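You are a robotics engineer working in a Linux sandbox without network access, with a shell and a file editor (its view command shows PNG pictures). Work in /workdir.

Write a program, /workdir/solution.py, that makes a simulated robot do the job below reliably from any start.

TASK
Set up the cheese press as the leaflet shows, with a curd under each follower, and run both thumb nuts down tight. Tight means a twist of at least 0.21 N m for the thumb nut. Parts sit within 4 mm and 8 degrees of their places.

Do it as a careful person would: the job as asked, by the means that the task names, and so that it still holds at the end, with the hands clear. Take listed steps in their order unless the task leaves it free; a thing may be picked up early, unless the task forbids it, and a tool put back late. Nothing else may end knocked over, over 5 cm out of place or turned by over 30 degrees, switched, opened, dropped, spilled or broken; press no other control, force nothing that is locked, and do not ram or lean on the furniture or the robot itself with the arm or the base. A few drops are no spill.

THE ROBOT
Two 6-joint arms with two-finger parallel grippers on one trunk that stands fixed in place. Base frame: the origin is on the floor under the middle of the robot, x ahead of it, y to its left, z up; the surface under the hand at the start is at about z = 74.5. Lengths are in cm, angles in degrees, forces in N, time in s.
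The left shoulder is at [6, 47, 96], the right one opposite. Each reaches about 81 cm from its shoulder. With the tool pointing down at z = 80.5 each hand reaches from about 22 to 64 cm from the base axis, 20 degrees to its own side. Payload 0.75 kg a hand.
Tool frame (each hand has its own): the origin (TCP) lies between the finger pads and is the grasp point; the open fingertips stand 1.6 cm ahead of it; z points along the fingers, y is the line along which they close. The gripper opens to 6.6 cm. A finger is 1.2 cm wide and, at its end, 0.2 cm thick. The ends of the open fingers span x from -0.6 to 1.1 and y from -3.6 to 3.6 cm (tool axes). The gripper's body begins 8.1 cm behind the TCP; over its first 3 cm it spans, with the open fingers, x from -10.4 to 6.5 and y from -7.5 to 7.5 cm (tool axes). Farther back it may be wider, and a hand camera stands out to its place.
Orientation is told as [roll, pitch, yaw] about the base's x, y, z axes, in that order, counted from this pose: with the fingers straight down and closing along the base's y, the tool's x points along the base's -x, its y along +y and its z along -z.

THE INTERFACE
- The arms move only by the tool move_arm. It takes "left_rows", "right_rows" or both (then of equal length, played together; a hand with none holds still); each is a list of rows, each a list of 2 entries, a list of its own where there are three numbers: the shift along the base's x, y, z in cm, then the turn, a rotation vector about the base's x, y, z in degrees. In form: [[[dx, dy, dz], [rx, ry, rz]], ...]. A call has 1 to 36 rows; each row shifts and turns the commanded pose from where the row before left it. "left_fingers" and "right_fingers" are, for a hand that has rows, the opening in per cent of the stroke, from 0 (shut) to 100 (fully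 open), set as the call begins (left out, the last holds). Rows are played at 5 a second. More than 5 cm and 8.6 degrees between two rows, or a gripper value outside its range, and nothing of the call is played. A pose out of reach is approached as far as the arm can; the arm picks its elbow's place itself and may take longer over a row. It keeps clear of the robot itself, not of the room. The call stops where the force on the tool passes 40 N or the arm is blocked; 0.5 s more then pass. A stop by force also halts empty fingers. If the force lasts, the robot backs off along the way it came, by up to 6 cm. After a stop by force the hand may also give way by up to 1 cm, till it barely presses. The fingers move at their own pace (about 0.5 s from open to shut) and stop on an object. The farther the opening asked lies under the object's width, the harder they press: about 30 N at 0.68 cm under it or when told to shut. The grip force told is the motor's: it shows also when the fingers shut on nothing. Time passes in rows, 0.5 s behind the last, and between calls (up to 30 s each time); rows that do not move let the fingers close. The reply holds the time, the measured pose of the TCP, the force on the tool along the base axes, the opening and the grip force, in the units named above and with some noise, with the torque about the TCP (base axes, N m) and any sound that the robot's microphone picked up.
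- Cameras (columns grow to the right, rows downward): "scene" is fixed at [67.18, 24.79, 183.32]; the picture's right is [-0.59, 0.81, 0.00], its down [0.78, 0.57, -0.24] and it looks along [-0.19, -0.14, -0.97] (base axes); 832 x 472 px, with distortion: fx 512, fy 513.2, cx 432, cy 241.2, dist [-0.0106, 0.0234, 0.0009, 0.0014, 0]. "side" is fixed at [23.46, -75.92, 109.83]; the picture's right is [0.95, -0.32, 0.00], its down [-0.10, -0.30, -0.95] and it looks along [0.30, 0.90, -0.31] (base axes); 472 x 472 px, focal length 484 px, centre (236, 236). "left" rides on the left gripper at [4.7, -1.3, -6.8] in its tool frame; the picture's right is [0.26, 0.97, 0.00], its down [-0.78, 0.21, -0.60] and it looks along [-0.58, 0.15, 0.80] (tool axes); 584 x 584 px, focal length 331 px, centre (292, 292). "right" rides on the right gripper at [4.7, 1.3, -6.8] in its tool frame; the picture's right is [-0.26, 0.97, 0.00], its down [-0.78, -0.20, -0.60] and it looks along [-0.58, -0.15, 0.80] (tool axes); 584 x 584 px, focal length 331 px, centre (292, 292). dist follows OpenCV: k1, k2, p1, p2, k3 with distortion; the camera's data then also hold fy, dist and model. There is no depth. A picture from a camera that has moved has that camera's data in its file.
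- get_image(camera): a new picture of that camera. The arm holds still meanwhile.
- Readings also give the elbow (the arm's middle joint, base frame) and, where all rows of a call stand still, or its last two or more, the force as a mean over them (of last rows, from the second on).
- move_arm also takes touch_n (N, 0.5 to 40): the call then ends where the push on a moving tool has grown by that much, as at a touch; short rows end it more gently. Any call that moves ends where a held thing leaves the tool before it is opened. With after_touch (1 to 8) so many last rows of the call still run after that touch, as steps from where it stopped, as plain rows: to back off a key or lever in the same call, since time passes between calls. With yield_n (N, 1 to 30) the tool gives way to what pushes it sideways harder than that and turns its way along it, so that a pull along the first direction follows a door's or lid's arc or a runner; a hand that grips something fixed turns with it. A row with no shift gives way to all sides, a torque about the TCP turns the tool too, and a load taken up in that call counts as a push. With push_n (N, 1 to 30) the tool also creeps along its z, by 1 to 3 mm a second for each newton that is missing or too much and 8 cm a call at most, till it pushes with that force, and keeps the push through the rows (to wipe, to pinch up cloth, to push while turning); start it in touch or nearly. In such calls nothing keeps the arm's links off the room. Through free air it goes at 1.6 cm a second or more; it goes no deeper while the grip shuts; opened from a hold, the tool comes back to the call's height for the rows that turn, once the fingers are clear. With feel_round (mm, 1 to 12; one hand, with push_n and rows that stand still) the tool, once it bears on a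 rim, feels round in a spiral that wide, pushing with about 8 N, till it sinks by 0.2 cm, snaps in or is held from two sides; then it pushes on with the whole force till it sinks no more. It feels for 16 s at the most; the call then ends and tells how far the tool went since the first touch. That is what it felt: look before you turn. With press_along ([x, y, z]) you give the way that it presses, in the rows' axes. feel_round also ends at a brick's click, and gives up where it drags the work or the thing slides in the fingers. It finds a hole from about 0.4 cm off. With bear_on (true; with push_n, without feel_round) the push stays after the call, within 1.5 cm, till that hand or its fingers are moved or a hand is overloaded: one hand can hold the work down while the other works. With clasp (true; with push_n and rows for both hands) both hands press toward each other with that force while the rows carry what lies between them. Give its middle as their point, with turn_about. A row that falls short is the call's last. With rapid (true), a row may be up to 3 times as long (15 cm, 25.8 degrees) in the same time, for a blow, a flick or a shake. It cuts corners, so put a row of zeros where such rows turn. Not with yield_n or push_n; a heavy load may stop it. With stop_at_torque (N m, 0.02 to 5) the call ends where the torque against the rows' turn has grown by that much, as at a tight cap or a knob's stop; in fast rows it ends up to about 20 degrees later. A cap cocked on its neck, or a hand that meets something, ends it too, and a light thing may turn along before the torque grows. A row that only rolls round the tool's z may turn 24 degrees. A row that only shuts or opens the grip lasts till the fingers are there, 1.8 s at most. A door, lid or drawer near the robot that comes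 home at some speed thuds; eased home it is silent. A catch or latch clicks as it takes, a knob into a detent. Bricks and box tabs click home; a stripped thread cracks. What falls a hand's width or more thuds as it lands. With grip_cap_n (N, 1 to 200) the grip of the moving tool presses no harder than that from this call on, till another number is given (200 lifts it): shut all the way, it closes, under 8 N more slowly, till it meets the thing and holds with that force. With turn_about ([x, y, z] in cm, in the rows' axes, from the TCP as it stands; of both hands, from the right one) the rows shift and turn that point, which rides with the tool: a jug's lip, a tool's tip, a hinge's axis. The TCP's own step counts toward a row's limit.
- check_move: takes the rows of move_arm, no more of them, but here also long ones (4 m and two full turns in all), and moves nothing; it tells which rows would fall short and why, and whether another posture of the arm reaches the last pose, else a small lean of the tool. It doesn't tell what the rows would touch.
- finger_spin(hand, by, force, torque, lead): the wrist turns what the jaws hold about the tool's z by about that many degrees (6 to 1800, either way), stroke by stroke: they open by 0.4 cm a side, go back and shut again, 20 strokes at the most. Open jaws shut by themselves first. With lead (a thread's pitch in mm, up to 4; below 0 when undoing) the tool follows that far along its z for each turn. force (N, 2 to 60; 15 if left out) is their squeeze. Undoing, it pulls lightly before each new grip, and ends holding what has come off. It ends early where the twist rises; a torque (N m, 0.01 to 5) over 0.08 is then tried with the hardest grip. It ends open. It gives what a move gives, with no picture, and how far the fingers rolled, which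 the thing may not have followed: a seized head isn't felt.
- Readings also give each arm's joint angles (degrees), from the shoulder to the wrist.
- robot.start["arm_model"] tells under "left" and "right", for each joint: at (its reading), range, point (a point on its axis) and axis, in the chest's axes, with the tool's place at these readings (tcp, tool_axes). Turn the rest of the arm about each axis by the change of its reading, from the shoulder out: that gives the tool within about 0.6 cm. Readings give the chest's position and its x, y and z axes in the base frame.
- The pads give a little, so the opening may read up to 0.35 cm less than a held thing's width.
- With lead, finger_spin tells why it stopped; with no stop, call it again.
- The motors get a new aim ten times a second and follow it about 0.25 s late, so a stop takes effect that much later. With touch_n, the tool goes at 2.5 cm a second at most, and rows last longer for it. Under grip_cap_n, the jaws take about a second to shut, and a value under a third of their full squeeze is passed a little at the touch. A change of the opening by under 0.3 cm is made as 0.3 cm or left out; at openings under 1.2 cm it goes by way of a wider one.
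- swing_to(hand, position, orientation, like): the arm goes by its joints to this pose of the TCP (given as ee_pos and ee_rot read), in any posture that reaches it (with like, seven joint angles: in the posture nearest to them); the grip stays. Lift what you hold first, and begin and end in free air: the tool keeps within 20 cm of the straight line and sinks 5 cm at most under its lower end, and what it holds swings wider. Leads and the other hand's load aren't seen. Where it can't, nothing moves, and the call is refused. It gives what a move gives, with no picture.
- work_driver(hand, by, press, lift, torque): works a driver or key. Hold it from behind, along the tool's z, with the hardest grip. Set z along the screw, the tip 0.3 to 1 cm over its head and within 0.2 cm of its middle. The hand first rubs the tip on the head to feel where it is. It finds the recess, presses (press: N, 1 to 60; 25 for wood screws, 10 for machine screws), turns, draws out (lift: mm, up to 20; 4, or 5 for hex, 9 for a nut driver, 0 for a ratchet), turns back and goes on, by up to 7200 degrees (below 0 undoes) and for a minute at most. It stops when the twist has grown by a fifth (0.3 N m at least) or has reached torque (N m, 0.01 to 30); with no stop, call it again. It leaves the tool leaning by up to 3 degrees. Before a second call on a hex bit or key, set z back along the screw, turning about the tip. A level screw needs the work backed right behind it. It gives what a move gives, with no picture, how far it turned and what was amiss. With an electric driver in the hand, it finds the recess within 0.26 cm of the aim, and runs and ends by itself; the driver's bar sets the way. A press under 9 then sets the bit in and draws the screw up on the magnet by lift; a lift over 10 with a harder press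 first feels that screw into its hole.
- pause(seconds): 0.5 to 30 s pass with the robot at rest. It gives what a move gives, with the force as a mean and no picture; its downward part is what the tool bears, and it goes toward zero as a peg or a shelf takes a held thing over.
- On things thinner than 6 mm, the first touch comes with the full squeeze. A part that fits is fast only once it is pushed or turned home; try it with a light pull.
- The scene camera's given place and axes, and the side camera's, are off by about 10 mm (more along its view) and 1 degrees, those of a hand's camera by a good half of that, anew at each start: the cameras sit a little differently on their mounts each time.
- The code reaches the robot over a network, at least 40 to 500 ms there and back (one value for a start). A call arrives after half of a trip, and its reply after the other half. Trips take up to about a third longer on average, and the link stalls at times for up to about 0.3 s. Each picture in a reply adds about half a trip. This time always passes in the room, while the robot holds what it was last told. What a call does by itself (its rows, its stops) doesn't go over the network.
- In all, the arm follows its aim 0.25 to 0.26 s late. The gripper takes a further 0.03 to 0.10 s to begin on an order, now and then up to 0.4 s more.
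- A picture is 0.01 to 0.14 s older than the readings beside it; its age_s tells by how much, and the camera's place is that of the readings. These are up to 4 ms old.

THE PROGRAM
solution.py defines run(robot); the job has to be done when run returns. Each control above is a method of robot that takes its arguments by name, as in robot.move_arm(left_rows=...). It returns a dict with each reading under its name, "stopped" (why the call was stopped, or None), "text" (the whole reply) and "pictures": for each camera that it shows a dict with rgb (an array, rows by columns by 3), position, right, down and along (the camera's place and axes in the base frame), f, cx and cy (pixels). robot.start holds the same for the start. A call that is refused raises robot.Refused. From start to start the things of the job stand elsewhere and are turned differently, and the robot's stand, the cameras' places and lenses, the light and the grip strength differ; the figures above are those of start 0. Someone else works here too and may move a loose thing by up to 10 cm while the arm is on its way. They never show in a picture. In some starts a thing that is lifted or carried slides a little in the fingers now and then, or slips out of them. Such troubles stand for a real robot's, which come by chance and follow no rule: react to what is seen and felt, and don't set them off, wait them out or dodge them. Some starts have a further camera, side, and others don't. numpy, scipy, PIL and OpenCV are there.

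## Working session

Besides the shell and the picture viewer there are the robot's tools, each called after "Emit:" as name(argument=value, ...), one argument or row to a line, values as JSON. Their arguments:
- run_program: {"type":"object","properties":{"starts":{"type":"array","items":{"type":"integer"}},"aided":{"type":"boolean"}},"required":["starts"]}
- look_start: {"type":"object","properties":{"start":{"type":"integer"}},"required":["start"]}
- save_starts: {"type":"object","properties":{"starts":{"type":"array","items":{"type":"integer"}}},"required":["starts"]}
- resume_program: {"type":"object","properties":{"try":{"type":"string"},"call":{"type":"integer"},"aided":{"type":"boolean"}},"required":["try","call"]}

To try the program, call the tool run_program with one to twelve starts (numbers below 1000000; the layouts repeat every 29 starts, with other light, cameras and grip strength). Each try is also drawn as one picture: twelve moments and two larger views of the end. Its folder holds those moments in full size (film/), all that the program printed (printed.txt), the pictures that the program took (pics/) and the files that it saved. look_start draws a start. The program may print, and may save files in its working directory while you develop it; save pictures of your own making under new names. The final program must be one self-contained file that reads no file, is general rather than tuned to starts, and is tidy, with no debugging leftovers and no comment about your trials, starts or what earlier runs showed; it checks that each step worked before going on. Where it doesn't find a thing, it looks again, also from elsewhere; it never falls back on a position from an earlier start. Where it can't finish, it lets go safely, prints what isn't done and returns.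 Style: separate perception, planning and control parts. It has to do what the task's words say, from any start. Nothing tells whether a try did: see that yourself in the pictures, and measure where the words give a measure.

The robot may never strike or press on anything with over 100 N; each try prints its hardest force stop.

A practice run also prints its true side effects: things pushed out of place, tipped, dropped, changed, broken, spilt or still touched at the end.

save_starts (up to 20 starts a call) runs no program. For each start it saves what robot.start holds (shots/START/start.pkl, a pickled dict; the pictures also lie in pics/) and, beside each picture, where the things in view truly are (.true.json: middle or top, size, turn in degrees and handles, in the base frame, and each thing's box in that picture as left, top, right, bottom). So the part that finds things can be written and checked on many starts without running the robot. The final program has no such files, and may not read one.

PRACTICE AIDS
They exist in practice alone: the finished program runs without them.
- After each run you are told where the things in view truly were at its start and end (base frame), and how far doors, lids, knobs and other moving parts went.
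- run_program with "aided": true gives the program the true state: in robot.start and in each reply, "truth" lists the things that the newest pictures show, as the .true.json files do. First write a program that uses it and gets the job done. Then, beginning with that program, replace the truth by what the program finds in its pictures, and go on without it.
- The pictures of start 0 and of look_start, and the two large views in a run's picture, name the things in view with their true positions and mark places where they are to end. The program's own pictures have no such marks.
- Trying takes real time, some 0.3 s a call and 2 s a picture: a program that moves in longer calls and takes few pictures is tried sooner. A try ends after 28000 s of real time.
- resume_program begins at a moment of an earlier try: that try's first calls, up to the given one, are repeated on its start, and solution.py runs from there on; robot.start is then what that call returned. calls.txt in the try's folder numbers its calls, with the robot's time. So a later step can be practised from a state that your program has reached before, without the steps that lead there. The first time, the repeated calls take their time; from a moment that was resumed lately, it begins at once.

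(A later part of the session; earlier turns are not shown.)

```bash
cd /workdir; ls; ls src exp runs; wc -l src/*.py
```

```text
S.py
__pycache__
build.sh
exp
mont.py
pics
plot.py
runs
shots
solution.py
src
start0
tr.py
v
exp:
a1.py
a10.py
a11.py
a12.py
a13.py
a14.py
a15.py
a16.py
a2.py
a3.py
a4.py
a5.py
a6.py
a7.py
a8.py
a9.py
b1.py
b10.py
b11.py
b2.py
b3.py
b4.py
b5.py
b6.py
b7.py
b8.py
b9.py
cal.py
cal_old.py
cal_v2.py
dim.py
ds.py
e1.py
e2.py
e3.py
e4.py
e5.py
e6.py
e7.py
ev.py
kin.py
lib.py
pl.py
ref.py
sfm.py
sv.py

runs:
003_start5
004_start0
005_start0
006_start0
006_start1
006_start19
007_start1
008_start1
009_start1
010_start0
011_start0
011_start1
011_start10
011_start12
011_start13
011_start14
011_start16
011_start2
011_start23
011_start27
011_start4
011_start9
012_start0
012_start16

src:
00_geometry.py
10_shapes.py
20_calibration.py
25_fit.py
30_search.py
40_planning.py
45_base.py
50_control.py
90_dev.py
  158 src/00_geometry.py
  232 src/10_shapes.py
  212 src/20_calibration.py
   96 src/25_fit.py
  180 src/30_search.py
  271 src/40_planning.py
   85 src/45_base.py
  117 src/50_control.py
   33 src/90_dev.py
 1384 total
```

```bash
cd /workdir; cat src/00_geometry.py src/10_shapes.py
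```

```text
"""Sets up the cheese press: pan, molds, curds, followers, bar, springs, thumb nuts.

The file has five parts: geometry, perception, planning, control and the job itself.
Lengths are in cm, angles in degrees, places in the robot's base frame.
"""
import functools
import itertools

import cv2
import numpy as np
from scipy.interpolate import interp1d
from scipy.sparse import coo_matrix
from scipy.sparse.csgraph import connected_components
from scipy.spatial import ConvexHull
from scipy.spatial.distance import cdist
from scipy.spatial.transform import Rotation

# ======================================================================================
# GEOMETRY: poses, the arms' kinematics and the shapes of the parts
# ======================================================================================

X, Y, Z = np.eye(3)
HANDS = ("left", "right")
TABLE_Z = 74.5


def vec(*values):
    return np.array(values, float)


def norm(v):
    return np.linalg.norm(v, axis=-1)


def unit(v):
    return v / np.maximum(norm(v), 1e-9)[..., None]


def rotation(vector):
    """The matrix of a rotation vector."""
    return cv2.Rodrigues(np.radians(np.asarray(vector, float)))[0]


def rotation_vector(matrix):
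    return Rotation.from_matrix(matrix).as_rotvec(degrees=True)


def angle_between(a, b):
    return np.degrees(np.arccos(np.clip(unit(a) @ unit(b), -1, 1)))


def azimuth(v):
    return np.degrees(np.arctan2(v[1], v[0]))


def wrap(angle, period=360.0):
    return (angle + period / 2) % period - period / 2


def swing(a, b):
    """The shortest rotation that takes direction a to direction b."""
    axis = np.cross(a, b)
    if norm(axis) < 1e-6:
        axis = np.cross(a, X if abs(a[0]) < 0.8 else Y)
    return rotation(unit(axis) * angle_between(a, b))


class Pose:
    """A place p and a matrix R whose columns are the axes."""

    def __init__(self, p=(0, 0, 0), R=None):
        self.p = np.array(p, float)
        self.R = np.eye(3) if R is None else R

    def __matmul__(self, other):
        return Pose(self.p + self.R @ other.p, self.R @ other.R)

    def __call__(self, points):
        return np.asarray(points) @ self.R.T + self.p

    def inverse(self):
        return Pose(-self.p @ self.R, self.R.T)

    def local(self, points):
        return (np.asarray(points) - self.p) @ self.R

    def shifted(self, step):
        return Pose(self.p + step, self.R)

    def turned(self, vector, about=None):
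        turn = rotation(vector)
        about = self.p if about is None else about
        return Pose(about + turn @ (self.p - about), turn @ self.R)

    def backed(self, distance):
        return self.shifted(-distance * self.axis)

    def toward(self, other, share):
        turn = rotation(share * rotation_vector(other.R @ self.R.T))
        return Pose(self.p + share * (other.p - self.p), turn @ self.R)

    @property
    def axis(self):
        return self.R[:, 2]

    @property
    def yaw(self):
        return azimuth(self.R[:, 0])

    @property
    def tilt(self):
        return angle_between(self.axis, Z)


def level_pose(p, yaw=0.0):
    return Pose(p, rotation(Z * yaw))


class Kinematics:
    """One arm. Joints: waist, shoulder, elbow, forearm roll, wrist pitch, wrist roll."""

    UPPER_ARM, UPPER_BEND, FOREARM, HAND = 30.585, 11.227, 30.0, 20.0
    LOW = vec(-170, -60, 23, -160, 15, -168)
    HIGH = vec(170, 68, 150, 160, 120, 168)

    def __init__(self, shoulder):
        self.shoulder = np.array(shoulder, float)

    def links(self, q):
        """The elbow, the wrist's centre and the tool's pose."""
        waist = rotation(Z * q[0])
        elbow = self.shoulder + self.UPPER_ARM * (waist @ rotation(Y * (q[1] + self.UPPER_BEND)))[:, 2]
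        forearm = waist @ rotation(Y * (q[1] + q[2]))
        wrist = elbow + self.FOREARM * forearm[:, 2]
        R = forearm @ rotation(Z * q[3]) @ rotation(Y * q[4]) @ rotation(Z * q[5])
        return elbow, wrist, Pose(wrist + self.HAND * R[:, 2], R)

    def pose(self, q):
        return self.links(q)[2]

    def joints(self, pose):
        v = pose.p - self.HAND * pose.axis - self.shoulder
        a, b, d = self.UPPER_ARM, self.FOREARM, norm(v)
        to_wrist = np.degrees(np.arctan2(np.hypot(v[0], v[1]), v[2]))
        at_shoulder = np.degrees(np.arccos(np.clip((a * a + d * d - b * b) / (2 * a * d), -1, 1)))
        at_elbow = np.degrees(np.arccos(np.clip((d * d - a * a - b * b) / (2 * a * b), -1, 1)))
        q = [azimuth(v), to_wrist - at_shoulder - self.UPPER_BEND, at_elbow + self.UPPER_BEND]
        W = (rotation(Z * q[0]) @ rotation(Y * (q[1] + q[2]))).T @ pose.R
        wrist = np.arctan2(W[1, 2], W[0, 2]), np.arccos(np.clip(W[2, 2], -1, 1)), np.arctan2(W[2, 1], -W[2, 0])
        return np.r_[q, np.degrees(wrist)]

    def allows(self, q):
        return bool(np.all(q >= self.LOW) and np.all(q <= self.HIGH))

    def facing(self, p, tilt=0.0, roll=0.0, lean=0.0):
        """A tool pose at p: down, tilted away from the shoulder, leaned sideways, rolled."""
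        R = rotation(Z * azimuth(p - self.shoulder)) @ rotation(Y * (180 - tilt))
        return Pose(p, R @ rotation(X * lean) @ rotation(Z * roll))


class Solid:
    """A solid with one outline (r, z) all round its core, which is a point or a rectangle.

    The outline runs outward along the underside, up the flank and inward over the top.
    """

    GRID, MARGIN = 0.04, 2.0

    def __init__(self, outline, core=(0, 0), at=(0, 0), lobes=0, lobe_depth=0.0):
        self.outline, self.core, self.at = np.array(outline, float), np.array(core, float), vec(*at, 0)
        self.lobes, self.lobe_depth = lobes, lobe_depth
        sides = np.diff(self.outline, axis=0)
        self.normals = unit(sides[:, ::-1] * [1, -1])
        self.low = vec(0, self.outline[:, 1].min() - self.MARGIN)
        self.high = self.outline.max(0) + self.MARGIN
        self.field = self.distance_field()

    def distance_field(self):
        r, z = (np.arange(a, b + 2 * self.GRID, self.GRID) for a, b in zip(self.low, self.high))
        grid = np.stack(np.meshgrid(r, z, indexing="ij"), -1)
        nearest, inside = np.full(grid.shape[:2], np.inf), np.zeros(grid.shape[:2], bool)
        for a, b in zip(self.outline, np.roll(self.outline, -1, 0)):
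            if a[0] + b[0] > 0 and norm(b - a) > 0:
                share = np.clip((grid - a) @ (b - a) / norm(b - a) ** 2, 0, 1)
                nearest = np.minimum(nearest, norm(grid - a - share[..., None] * (b - a)))
            if a[1] != b[1]:
                spans = (a[1] > grid[..., 1]) != (b[1] > grid[..., 1])
                inside ^= spans & (grid[..., 0] < a[0] + (grid[..., 1] - a[1]) * (b[0] - a[0]) / (b[1] - a[1]))
        return np.where(inside, -nearest, nearest).astype(np.float32)

    def waviness(self, angle):
        return 1 - self.lobe_depth * np.abs(np.sin(self.lobes * angle / 2)) ** 1.4

    def distance(self, points):
        """The distance of points from the surface, negative inside."""
        x, y = (np.maximum(np.abs(points[..., i] - self.at[i]) - self.core[i], 0) for i in (0, 1))
        r, z = np.sqrt(x * x + y * y), points[..., 2]
        if self.lobes:
            r = r / self.waviness(np.arctan2(y, x))
        near_r, near_z = np.minimum(r, self.high[0]), np.clip(z, self.low[1], self.high[1])
        cell = (near_r / self.GRID + 0.5).astype(int), ((near_z - self.low[1]) / self.GRID + 0.5).astype(int)
        return self.field[cell] + np.maximum(r - near_r, np.abs(z - near_z))

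    def rim(self, r, z, spacing):
        """Points round the solid at one place of its outline, with outward and tangent directions."""
        if self.core.any():
            points, outward = [], []
            for out, along in ((X, Y), (-X, Y), (Y, X), (-Y, X)):
                half, across = self.core @ along[:2], self.core @ np.abs(out[:2])
                count = max(3, int(2 * half / spacing))
                steps = ((np.arange(count) + 0.5) * 2 / count - 1) * half
                points.append(steps[:, None] * along + (across + r) * out)
                outward.append(np.tile(out, (count, 1)))
            points, outward = np.vstack(points), np.vstack(outward)
            return points + self.at + z * Z, outward, np.cross(Z, outward)
        count = max(10, int(2 * np.pi * r / spacing)) if not self.lobes else 6 * self.lobes
        angle = (np.arange(count) + 0.5) * 2 * np.pi / count
        outward = np.c_[np.cos(angle), np.sin(angle), 0 * angle]
        points = r * self.waviness(angle)[:, None] * outward
        return points + self.at + z * Z, outward, unit(np.roll(points, -1, 0) - np.roll(points, 1, 0))

    def creases(self, spacing):
        """For each corner of the outline: points, tangents, both faces' normals and the bend."""
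        for (r, z), a, b in zip(self.outline[1:-1], self.normals, self.normals[1:]):
            points, outward, tangents = self.rim(r, z, spacing)
            bend = np.degrees(np.arctan2(a[0] * b[1] - a[1] * b[0], a @ b))
            yield points, tangents, a[0] * outward + a[1] * Z, b[0] * outward + b[1] * Z, np.full(len(points), bend)

    def flanks(self, spacing):
        """Places of the outline that can form a silhouette: rows of centre, r and normal."""
        for a, b, normal in zip(self.outline, self.outline[1:], self.normals):
            if normal[0] > 0.3 and not self.core.any() and not self.lobes:
                count = int(norm(b - a) / spacing + 0.5)
                for share in (np.arange(count) + 0.5) / max(count, 1):
                    r, z = a + share * (b - a)
                    yield *(self.at + z * Z), r, *normal


class Shape:
    """A part: solids in a frame whose origin is the middle of its underside."""

    def __init__(self, solids, spacing, marks=()):
        self.solids = solids
        creases = [crease for solid in [*solids, *marks] for crease in solid.creases(spacing)]
        self.points, self.tangents, self.before, self.after, self.bend = map(np.concatenate, zip(*creases))
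        self.flanks = np.array([row for solid in solids for row in solid.flanks(min(spacing, 0.5))]).reshape(-1, 6)
        self.height = max(solid.outline[:, 1].max() for solid in solids)
        self.middle = Z * self.height / 2
        self.radius = norm(self.points - self.middle).max()
        self.skin = np.vstack([solid.rim(r, z, 0.7)[0] for solid in solids for a, b in zip(solid.outline, solid.outline[1:])
                               for r, z in np.linspace(a, b, int(norm(b - a) / 0.7) + 1, endpoint=False)])

    def distance(self, points):
        return np.min([solid.distance(points) for solid in self.solids], axis=0)

    def edges(self, eye):
        """Points and tangents of the edges that face an eye; some may lie behind other faces."""
        a, b = (np.einsum("ni,ni->n", normal, unit(eye - self.points)) > 0.02 for normal in (self.before, self.after))
        shown = np.where(self.bend > 30, a | b, np.where(self.bend < -30, a & b, (a != b) & (self.bend > 0)))
        points, tangents = [self.points[shown]], [self.tangents[shown]]
        centre, (r, out, up) = self.flanks[:, :3], self.flanks[:, 3:].T
        to_eye = eye - centre
        cosine = (r - up * to_eye[:, 2] / out) / np.maximum(norm(to_eye[:, :2]), 1e-6)
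        for side in (-1, 1):
            angle = np.arctan2(to_eye[:, 1], to_eye[:, 0]) + side * np.arccos(np.clip(cosine, -1, 1))
            outward = np.c_[np.cos(angle), np.sin(angle), 0 * angle]
            points.append((centre + r[:, None] * outward)[np.abs(cosine) < 0.95])
            tangents.append((out[:, None] * Z - up[:, None] * outward)[np.abs(cosine) < 0.95])
        return np.vstack(points), np.vstack(tangents)


def block(length, width, z0, z1, at=(0, 0), corner=0.1):
    return Solid([(0, z0), (corner, z0), (corner, z1), (0, z1)], (length / 2 - corner, width / 2 - corner), at)


def bore(radius, at=(0, 0), depth=1.6):
    return Solid([(radius + 0.2, depth), (radius, depth), (radius, 0), (radius + 0.2, 0)], at=at)


ENDS = (-1, 1)
DECK, COLLAR_LOW, COLLAR_TOP, ROD_TOP, ROD_X, RING_X = 2.42, 10.4, 11.17, 17.6, 9.7, 3.69
PAN_FLOOR, MOLD_FLOOR = 0.25, 0.45
ROD = [(0, DECK), (0.68, DECK), (0.68, DECK + 0.7), (0.38, DECK + 0.7), (0.38, COLLAR_LOW), (1.0, COLLAR_LOW),
       (1.0, COLLAR_TOP), (0.38, COLLAR_TOP), (0.38, ROD_TOP - 0.1), (0.29, ROD_TOP), (0, ROD_TOP)]
PEG = [(0, DECK), (0.375, DECK), (0.375, DECK + 0.62), (0.15, DECK + 0.92), (0, DECK + 0.92)]
PEG_PLACES = [(a * x, b * y) for x, y in ((8.29, 2.8), (5.5, 4.99)) for a in ENDS for b in ENDS]
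RING = [(3.56, PAN_FLOOR), (3.56, 0.78), (3.43, 0.78), (3.16, 0.58), (3.16, PAN_FLOOR)]
TRAY = [(0, 0), (0.4, 0), (0.6, 0.2), (0.6, 1.6), (0.4, 1.6), (0.4, PAN_FLOOR), (0, PAN_FLOOR)]
ROUND, OBLONG = 0, 180


class Kind:
    """What is known of a part before it is seen.

    period is the turn about its axis that leaves it as it was (0: any). tone and its spread are
    the colour that it shows at the height core. leans are the tilts in which it may come to rest.
    """

    def __init__(self, name, count, shape, period, core, tone, spread, leans=(0,), reversible=False):
        self.name, self.count, self.shape, self.period, self.reversible = name, count, shape, period, reversible
        self.core, self.tone, self.spread, self.leans = Z * core, tone, spread, leans

    def attitudes(self):
        """The ways in which it may be turned at rest, as closely spaced as a search needs them."""
        if self.period >= OBLONG:
            return [rotation(Z * yaw) @ rotation(X * lean) for yaw in np.arange(0, self.period, 45 / min(self.shape.radius, 14))
                    for lean in self.leans]
        return [rotation(Z * yaw) @ rotation(X * lean) for lean in self.leans
                for yaw in range(0, 360 if lean % 180 else 1, 45 if lean > 30 else 60)]

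    def resting_poses(self):
        """Poses at x = y = 0: on the table, on a board or half on it."""
        lifts = (0,) if self.shape.radius > 14 else (0, 0.5, 1) if self.shape.radius < 10 else (0, 0.9, 1.8)
        return [Pose([*-(R @ self.shape.middle)[:2], TABLE_Z + lift - (self.shape.skin @ R[2]).min()], R)
                for R in self.attitudes() for lift in lifts]

    def symmetries(self, step=15, flips=True):
        """Poses, in its own frame, in which it looks the same."""
        turns = [level_pose(0 * Z, yaw) for yaw in range(0, 360, self.period or step)]
        over = Pose(Z * self.shape.height, rotation(X * 180))
        return turns + [over @ turn for turn in turns if flips and self.reversible]

    def nearest(self, pose, like):
        """Of the poses that look like pose, the one that is turned most like another."""
        pose = max((pose @ turn for turn in self.symmetries()), key=lambda same: np.trace(same.R @ like.R.T))
        return pose if self.period else Pose(pose.p, swing(like.axis, pose.axis) @ like.R)


BASE = Kind("base", 1, Shape([block(23.42, 12.92, 0.47, DECK)] + [Solid(ROD, at=(end * ROD_X, 0)) for end in ENDS]
                             + [Solid(PEG, at=place) for place in PEG_PLACES], 0.6),
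            OBLONG, 2.0, (0.15, 0.35, 5.3), (0.08, 0.12, 0.3))
BOARD = Kind("board", 2, Shape([block(26.9, 27.9, 0, 1.0)], 1.2), OBLONG, 1.0, (0.18, 0.36, 4.9), (0.2, 0.3, 1.0))
LEAFLET = Kind("leaflet", 1, Shape([block(42, 29.7, 0, 0.3, at=(0, 11))], 1.5), 360, 0.15, (0.05, 0.1, 5.4), (0.1, 0.12, 0.4), (60,))
PAN = Kind("whey pan", 1, Shape([Solid(TRAY, (7.14, 3.86))] + [Solid(RING, at=(end * RING_X, 0)) for end in ENDS], 0.7),
           OBLONG, 0.3, (0.07, 0.09, 4.95), (0.07, 0.1, 0.4))
MOLD = Kind("mold", 2, Shape([Solid([(0, 0), (2.8, 0), (3.1, 0.32), (3.1, 6), (2.79, 6), (2.8, MOLD_FLOOR), (0, MOLD_FLOOR)])], 0.45),
            ROUND, 3.0, (0.14, 0.21, 4.6), (0.08, 0.11, 0.45), (0, 14, 90))
CURD = Kind("curd", 2, Shape([Solid([(0, 0), (2.34, 0), (2.62, 0.65), (2.65, 2), (2.62, 3.35), (2.34, 4), (0, 4)])], 0.3),
            ROUND, 2.0, (0.04, 0.17, 5.4), (0.07, 0.15, 0.25), (0, 18, 90), reversible=True)
FOLLOWER = Kind("follower", 2, Shape([Solid([(0, 0), (2.6, 0), (2.75, 0.15), (2.75, 0.88), (2.66, 1.0), (1.3, 1.0), (1.3, 4.33),
                                             (1.15, 4.5), (0, 4.5)])], 0.35),
                ROUND, 0.8, (0.38, 0.62, 4.6), (0.14, 0.2, 0.45), (0, 17, 112))
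BAR = Kind("bar", 1, Shape([block(23.4, 3.38, 0, 1.6)], 0.6, marks=[bore(0.48, (end * ROD_X, 0)) for end in ENDS]),
           OBLONG, 0.8, (0.48, 0.43, 4.4), (0.22, 0.25, 0.4), reversible=True)
SPRING = Kind("spring", 2, Shape([Solid([(0.92, 1.5), (0.92, 2.7), (0.98, 3), (0.44, 3), (0.44, 0), (0.98, 0), (0.92, 0.3), (0.92, 1.5)])], 0.15),
              ROUND, 1.5, (-0.25, -0.41, 4.25), (0.15, 0.17, 0.45), (0, 90), reversible=True)
NUT = Kind("thumb nut", 2, Shape([Solid([(0, 0.56), (1.59, 0.56), (1.59, 1.6), (0, 1.6)], lobes=8, lobe_depth=0.096),
                                  Solid([(0, 0), (0.8, 0), (0.8, 0.9), (0, 0.9)])], 0.2, marks=[bore(0.44)]),
           45, 0.8, (0.13, 0.11, 3.75), (0.1, 0.11, 0.45), (0, 20, 45, 180))
KINDS = (BASE, BOARD, LEAFLET, PAN, MOLD, CURD, FOLLOWER, BAR, SPRING, NUT)


def box_points(low, high, spacing):
    grid = np.stack(np.meshgrid(*[np.linspace(a, b, int((b - a) / spacing) + 2) for a, b in zip(low, high)]), -1).reshape(-1, 3)
    return grid[np.any((grid == low) | (grid == high), axis=1)]


class Hand:
    """The gripper in the tool frame: two wedge fingers, the rail with its cameras, the wrist."""

    TIP, PAD_X, OPEN = 1.6, 0.3, 6.6
    DOWN = np.diag([-1.0, 1, -1])
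    SECTIONS = np.array([(-7.2, -2.4, 2.4, 0.7, 3.4), (-5.3, -3.0, 3.0, 0.55, 3.0), (-2.7, -2.05, 2.05, 0.35, 2.5), (TIP, -0.2, 0.9, 0, 0.2)])
    FINGER = np.array([point for z, x0, x1, y0, y1 in interp1d(SECTIONS[:, 0], SECTIONS, axis=0)(TIP - np.linspace(0, 2.96, 14) ** 2)
                       for point in box_points((x0, y0, z), (x1, y1, z), 0.9)[::2]])
    FINGER_FACES = ConvexHull([(x, y, z) for z, x0, x1, y0, y1 in SECTIONS for x in (x0, x1) for y in (y0, y1)]).equations
    BOXES = np.array([((-3.5, -7.5, -11), (3.5, 7.5, -7.2)), ((3.5, -3, -9.5), (6.5, 3, -6.3)),
                      ((-12.5, -3, -15), (-3.5, 3, -9.3)), ((-4, -4, -22), (4, 4, -11))])
    BODY = np.vstack([box_points(low, high, 1.3) for low, high in BOXES])
    SHAPE = Shape([block(*(high - low)[:2], low[2], high[2], (low + high)[:2] / 2) for low, high in BOXES] + [block(5, 11, -7.2, TIP)], 2)

    @classmethod
    def points(cls, opening):
        """Points all over the hand, and the room that each of them needs."""
        finger = cls.FINGER + Y * opening / 2
        points = np.vstack([finger, finger * (1, -1, 1), cls.BODY])
        return points, np.minimum(0.08 + 0.085 * (cls.TIP - points[:, 2]), 0.75)

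    @classmethod
    def hides(cls, eye, points, opening, margin=0.12):
        """Which points, given in the tool frame, lie behind a finger for this eye."""
        hidden = np.zeros(len(points), bool)
        for side in ENDS:
            mirror, root = vec(1, side, 1), Y * opening / 2
            start, rays = eye * mirror - root, (points - eye) * mirror
            speed = rays @ cls.FINGER_FACES[:, :3].T
            time = (margin - cls.FINGER_FACES @ [*start, 1]) / np.where(np.abs(speed) < 1e-9, 1e-9, speed)
            enter, leave = np.where(speed < 0, time, 0).max(1), np.where(speed >= 0, time, 1).min(1)
            hidden |= np.maximum(enter, 0) < np.minimum(leave, 1)
        return hidden
```

```bash
cd /workdir; cat src/20_calibration.py src/25_fit.py
```

```text
# ======================================================================================
# PERCEPTION
# ======================================================================================

class View:
    """A hand camera's picture. The camera's axes are x right, y down, z along."""

    def __init__(self, picture, eye, joints, opening):
        self.rgb = np.asarray(picture["rgb"])
        self.f = vec(picture["f"], picture.get("fy", picture["f"]))
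        self.centre = vec(picture["cx"], picture["cy"]) - 0.5
        self.size = vec(self.rgb.shape[1], self.rgb.shape[0])
        self.lens = np.c_[np.diag([*self.f, 0])[:, :2], [*self.centre, 1]]
        if np.any(picture.get("dist", 0)):
            self.rgb = cv2.undistort(self.rgb, self.lens, np.asarray(picture["dist"], float))
        axes = Rotation.from_matrix(np.array([picture["right"], picture["down"], picture["along"]], float).T)
        self.mount = eye.kinematics.pose(joints).inverse() @ Pose(picture["position"], axes.as_matrix())
        self.eye, self.joints, self.opening = eye, joints, opening
        self.locate()

    def locate(self):
        """Works out where the tool and the camera truly were."""
        self.tool = self.eye.tool(self.joints)
        self.camera = self.tool @ self.eye.mount(self.mount)
        return self.camera

    def project(self, points):
        """Pixels of points; those behind the camera land far outside the picture."""
        local = self.camera.local(points)
        return local[..., :2] / np.maximum(local[..., 2:], 1e-3) * self.f + self.centre

    def inside(self, pixels, margin=0.0):
        return np.all((pixels >= margin) & (pixels <= self.size - 1 - margin), axis=-1)

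    def behind_fingers(self, points):
        return Hand.hides(self.tool.local(self.camera.p), self.tool.local(points), self.opening)

    def shows(self, points):
        return self.inside(self.project(points), 4) & ~self.behind_fingers(points)

    def flatten(self, image, corner, cell, size):
        """An image of this view laid on the level plane through corner; rows are y, columns x."""
        to_pixels = self.lens @ self.camera.R.T @ np.c_[cell * X, cell * Y, corner - self.camera.p]
        flat = cv2.warpPerspective(image, to_pixels, size, flags=cv2.INTER_LINEAR | cv2.WARP_INVERSE_MAP)
        flat[to_pixels[2, 0] * np.arange(size[0]) + to_pixels[2, 1] * np.arange(size[1])[:, None] < -to_pixels[2, 2]] = 0
        return flat


class HandEye:
    """How one arm's true joints, camera mount and stand differ from what its motors tell."""

    SPREAD = vec(2, 1, 1, 5, 3, 3, 0.6, 0.6, 0.8, 0.6, 0.6, 0.6, 0.1, 0.1, 0.1)

    def __init__(self, kinematics):
        self.kinematics = kinematics
        self.errors = np.zeros(len(self.SPREAD))
        self.stand = Pose()

    def joint_error(self, q):
        """Offsets of the joints, and the sag of three of them under the arm's weight."""
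        upper = np.sin(np.radians(q[1] + Kinematics.UPPER_BEND))
        fore, hand = np.sin(np.radians(q[1] + q[2])), np.sin(np.radians(q[1] + q[2] + q[4]))
        sag = self.errors[12:] * vec(upper + 0.5 * fore, fore + 0.3 * hand, hand)
        return self.errors[:6] + vec(0, sag[0], sag[1], 0, sag[2], 0)

    def tool(self, told_joints):
        return self.stand @ self.kinematics.pose(told_joints + self.joint_error(told_joints))

    def told_joints(self, tool):
        """The joint readings at which the tool truly has this pose."""
        q = self.kinematics.joints(self.stand.inverse() @ tool)
        return q - self.joint_error(q - self.errors[:6])

    def mount(self, told):
        return Pose(told.p + self.errors[6:9], rotation(self.errors[9:12]) @ told.R)


def table_features(view, scale=10, extent=42):
    """Texture points of a view laid flat on the table: rays (camera axes) and descriptors."""
    corner = vec(*(view.camera.p + 0.4 * extent * view.camera.axis)[:2] - extent, TABLE_Z)
    flat = view.flatten(view.rgb, corner, 1 / scale, (2 * extent * scale,) * 2)
    lit = cv2.erode((cv2.blur(flat.max(2), (7, 7)) > 45).astype(np.uint8), np.ones((13, 13)))
    sift, grey = cv2.SIFT_create(2000, contrastThreshold=0.01), cv2.cvtColor(flat, cv2.COLOR_RGB2GRAY)
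    keys = list({key.pt: key for key in sift.detect(grey, lit) if key.size < 14}.values())
    for key in keys:
        key.angle = 0
    keys, found = sift.compute(grey, keys)
    if not keys:
        return np.zeros((0, 3)), np.zeros((0, 128), np.float32)
    places = corner + np.c_[(np.array([key.pt for key in keys]) - 0.25) / scale, np.zeros(len(keys))]
    return unit(view.camera.local(places)), unit(np.sqrt(found))


def match_pair(a, b, cameras, doubt):
    """Indices of the texture points that two views share, if the cameras are off by doubt at most."""
    (rays_a, looks_a), (rays_b, looks_b) = a, b
    world = [rays @ camera.R.T for rays, camera in zip((rays_a, rays_b), cameras)]
    places = [camera.p + w * (TABLE_Z + 0.5 - camera.p[2]) / w[:, 2:] for w, camera in zip(world, cameras)]
    i, j = np.nonzero(cdist(*places) < doubt + 2)
    apart = np.abs(unit(np.cross(world[0][i], world[1][j])) @ (cameras[0].p - cameras[1].p))
    i, j = i[apart < doubt], j[apart < doubt]
    if len(i) < 30:
        return i[:0], j[:0]
    likeness = np.zeros((len(rays_a), len(rays_b)), np.float32)
    likeness[i, j] = (looks_a @ looks_b.T)[i, j]
    rows, best = np.arange(len(rays_a)), likeness.argmax(1)
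    top, mutual = likeness[rows, best], likeness.argmax(0)[best] == rows
    likeness[rows, best] = 0
    i = np.flatnonzero(mutual & (top > 0.9) & (1 - top < 0.62 * (1 - likeness.max(1))))
    j = best[i]
    if len(i) >= 10:
        flat = [rays[:, :2] / rays[:, 2:] for rays in (rays_a[i], rays_b[j])]
        agree = cv2.findEssentialMat(*flat, np.eye(3), cv2.RANSAC, 0.999, 0.003)[1]
        if agree is not None and agree.sum() >= max(10, 0.4 * len(i)):
            return i[agree[:, 0] > 0], j[agree[:, 0] > 0]
    return i[:0], j[:0]


def match_views(features, cameras, doubts):
    """Tracks of texture points over the views: for each ray its view, its track, its direction."""
    first = np.cumsum([0] + [len(rays) for rays, _ in features])
    links = [np.zeros((2, 0), int)]
    for a, b in itertools.combinations(range(len(features)), 2):
        if doubts[a, b] > 0:
            links.append(np.array(match_pair(features[a], features[b], (cameras[a], cameras[b]), doubts[a, b])) + first[[a, b], None])
    links = np.hstack(links)
    track_of = connected_components(coo_matrix((np.ones(links.shape[1]), links), (first[-1],) * 2), directed=False)[1]
    view_of = np.repeat(np.arange(len(features)), np.diff(first))
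    seen = np.bincount(track_of)
    seen_apart = np.bincount(np.unique(np.c_[track_of, view_of], axis=0)[:, 0])
    keep = (seen[track_of] >= 2) & (seen == seen_apart)[track_of]
    return view_of[keep], np.unique(track_of[keep], return_inverse=True)[1], np.vstack([rays for rays, _ in features])[keep]


def triangulate(origins, rays, track_of):
    """The point nearest to each track's rays, and how well the rays' spread fixes it."""
    across = np.eye(3) - rays[:, :, None] * rays[:, None, :]
    A, b = np.zeros((track_of.max() + 1, 3, 3)), np.zeros((track_of.max() + 1, 3))
    np.add.at(A, track_of, across)
    np.add.at(b, track_of, np.einsum("nij,nj->ni", across, origins))
    return np.linalg.solve(A + 1e-9 * np.eye(3), b[..., None])[..., 0], A


def levelling(points):
    """The small motion that lays the table's texture points at the table's height."""
    points = points[np.abs(points[:, 2] - TABLE_Z) < 2]
    lifts, best = np.arange(-1, 1, 0.02), (-np.inf, Pose())
    for roll, pitch in itertools.product(np.arange(-0.6, 0.61, 0.05), repeat=2):
        tilt = Pose().turned([roll, pitch, 0], vec(45, 0, TABLE_Z))
        height = tilt(points)[:, 2] + lifts[:, None] - TABLE_Z
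        on_table, on_boards = (np.exp(-((height - z) / 0.13) ** 2).sum(1) for z in (0, BOARD.shape.height))
        score = on_table + 0.7 * on_boards - (height < -0.3).sum(1) - 20 * (roll ** 2 + pitch ** 2)
        if score.max() > best[0]:
            best = score.max(), tilt.shifted(Z * lifts[score.argmax()])
    return best[1]


def adjust(eyes, views, tracks, first_scale):
    """Sets the eyes' errors so that the rays of each track meet.

    Returns each ray's miss in pixels and the points that are well fixed.
    """
    view_of, track_of, rays = tracks
    spread = np.tile(HandEye.SPREAD, len(eyes))

    def misses(errors):
        for eye, own in zip(eyes, errors.reshape(len(eyes), -1)):
            eye.errors = own.copy()
        cameras = [view.locate() for view in views]
        origins = np.array([c.p for c in cameras])[view_of]
        world = np.einsum("nij,nj->ni", np.array([c.R for c in cameras])[view_of], rays)
        points, firmness = triangulate(origins, world, track_of)
        return (unit(points[track_of] - origins) - world) * views[0].f[0], points, firmness

    def residuals(errors, trust):
        return np.r_[(misses(errors)[0] * trust[track_of, None]).ravel(), 1.5 * errors / spread]

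    errors = np.concatenate([eye.errors for eye in eyes])
    for scale in np.r_[np.geomspace(first_scale, 0.6, 8), 0.6]:
        miss, points, firmness = misses(errors)
        worst = np.zeros(len(points))
        np.maximum.at(worst, track_of, norm(miss))
        trust = (np.linalg.eigvalsh(firmness)[:, 0] > 0.02) / (1 + (worst / scale) ** 2)
        now = residuals(errors, trust)
        slopes = np.array([(residuals(errors + 0.01 * e, trust) - now) / 0.01 for e in np.eye(len(errors))])
        errors = errors - np.linalg.solve(slopes @ slopes.T, slopes @ now)
    miss, points, _ = misses(errors)
    return norm(miss), points[trust > 0.2]


def calibrate(views):
    """Finds the errors of the views' HandEyes: the rays to each texture point meet, the table is level.

    Returns how many sound points the cameras share, or 0 if the rays do not meet.
    """
    eyes = list(dict.fromkeys(view.eye for view in views))
    owner = np.array([eyes.index(view.eye) for view in views])
    same, features = owner[:, None] == owner, [table_features(view) for view in views]
    for within, across, scale in ((7, 0, 15), (0.3, 6, 25), (0.25, 0.25, 2)):
        tracks = match_views(features, [view.camera for view in views], np.where(same, within, across))
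        if len(tracks[0]) < 200:
            return 0
        miss, points = adjust(eyes, views, tracks, scale)
    stand = levelling(points) @ eyes[0].stand
    for eye in eyes:
        eye.stand = stand
    for view in views:
        view.locate()
    sound = [set(tracks[1][(owner[tracks[0]] == k) & (miss < 1)]) for k in range(len(eyes))]
    return len(set.intersection(*sound)) if np.median(miss) < 0.8 else 0


class Thing:
    """A part of some kind at a pose."""

    def __init__(self, kind, pose):
        self.kind, self.shape, self.pose = kind, kind.shape, pose

    @property
    def middle(self):
        return self.pose(self.shape.middle)

    def distance(self, points):
        return self.shape.distance(self.pose.local(points))

    def hides(self, eye, points):
        """Which points lie behind this thing for the eye."""
        rays = unit(eye - points)
        passing = np.einsum("ni,ni->n", self.middle - points, rays)
        near = np.flatnonzero(norm(points + np.maximum(passing, 0)[:, None] * rays - self.middle) < self.shape.radius)
        hidden = np.zeros(len(points), bool)
        if len(near):
            first = np.maximum(passing[near] - self.shape.radius, 0.12)
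            last = np.minimum(passing[near] + self.shape.radius, norm(eye - points[near]))
            steps = first[:, None] + np.maximum(last - first, 0)[:, None] * np.linspace(0, 1, 28) ** 1.5
            hidden[near] = self.distance(points[near, None] + steps[..., None] * rays[near, None]).min(1) < -0.025
        return hidden


def visible_edges(view, thing, others):
    """The thing's edge points and tangents, in its own frame, that the view shows."""
    points, tangents = thing.shape.edges(thing.pose.local(view.camera.p))
    world = thing.pose(points)
    keep = np.flatnonzero(view.shows(world))
    for blocker in [thing, *others]:
        keep = keep[~blocker.hides(view.camera.p, world[keep])]
    return points[keep], tangents[keep]


def find_edges(view, pixels, tangents, reach):
    """For each pixel, how far along its normal the likeliest edge lies, and how clear it is (0 to 1)."""
    normals = tangents[:, ::-1] * [1, -1]
    offsets = np.arange(-int(2 * reach) - 2, int(2 * reach) + 3)
    line = pixels[:, None] + offsets[:, None] * normals[:, None]
    places = np.concatenate([line + along * tangents[:, None] for along in (-1.3, 0, 1.3)]).astype(np.float32)
    colours = cv2.remap(view.rgb, places, None, cv2.INTER_LINEAR, borderMode=cv2.BORDER_REPLICATE)
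    colours = colours.reshape(3, len(pixels), -1, 3).mean(0, dtype=np.float32)
    slope = norm(colours[:, 2:] - colours[:, :-2])
    before, here, after = slope[:, :-2], slope[:, 1:-1], slope[:, 2:]
    places = offsets[2:-2] + 0.5 * (after - before) / np.maximum(2 * here - before - after, 1e-3)
    clear = np.where((here >= before) & (here >= after), here ** 2 / (here ** 2 + 35.0 ** 2), 0)
    best = np.argmax(clear * np.exp(-0.5 * (np.clip(places, -50, 50) / reach) ** 2), axis=1)
    rows = np.arange(len(pixels))
    return np.where(clear[rows, best] > 0, places[rows, best], 0), clear[rows, best], normals


COMPASS = np.array([rotation(Z * yaw) @ X for yaw in range(0, 180, 30)])


def fit(kind, pose, views, others=(), doubt=0.8, level=False):
    """Moves a part until its edges lie on those of the pictures.

    doubt is how far off it may be at first. Returns the pose and its support: the share
    of its edges that the pictures bear out, for the direction of edges where that is least.
    """
    shape, start = kind.shape, pose
    reaches = np.geomspace(doubt, 0.03, 4 + int(2.2 * np.log2(doubt / 0.03)))
    for step, reach in enumerate(reaches):
        if step % 4 == 0:
            seen = [(view, *visible_edges(view, Thing(kind, pose), others)) for view in views]
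            seen = [entry for entry in seen if len(entry[1]) > 3]
        if not seen:
            return pose, 0.0
        middle, slopes, misses, weights, agree = pose(shape.middle), [], [], [], []
        for view, points, tangents in seen:
            world = pose(points)
            pixels, *nudged = view.project(world + 0.01 * np.r_[[0 * X], np.eye(3)][:, None])
            gradient = (np.stack(nudged, -1) - pixels[..., None]) / 0.01
            width = np.clip(reach * view.f[0] / norm(middle - view.camera.p), 1.0, 14)
            miss, clear, normals = find_edges(view, pixels, unit(np.einsum("nij,nj->ni", gradient, tangents @ pose.R.T)), width)
            push = np.einsum("ni,nij->nj", normals, gradient)
            slopes.append(np.c_[push, np.radians(np.cross(world - middle, push))] / width)
            misses.append(miss / width)
            weights.append(clear)
            agree.append(clear * np.exp(-0.5 * (miss / 1.2) ** 2))
        slopes, misses, weights = np.vstack(slopes), np.concatenate(misses), np.concatenate(weights)
        gone = np.r_[middle - start(shape.middle), rotation_vector(pose.R @ start.R.T)]
        stiffness = 2 / np.r_[[doubt + 0.2] * 3, [np.degrees((doubt + 0.2) / shape.radius)] * 3] ** 2
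        stiffness[3:5] *= 1e6 if level else 1
        change = np.zeros(6)
        for _ in range(3):
            trust = weights / (1 + ((misses - slopes @ change) / 0.7) ** 2) ** 2
            change = np.linalg.solve((slopes.T * trust) @ slopes + np.diag(stiffness), slopes.T @ (trust * misses) - stiffness * gone)
        pose = pose.turned(change[3:], middle).shifted(change[:3])
    ways = (unit(slopes[:, :3]) @ COMPASS.T) ** 4
    return pose, (np.concatenate(agree) @ ways / (ways.sum(0) + 0.02 * len(ways) + 2)).min()
```

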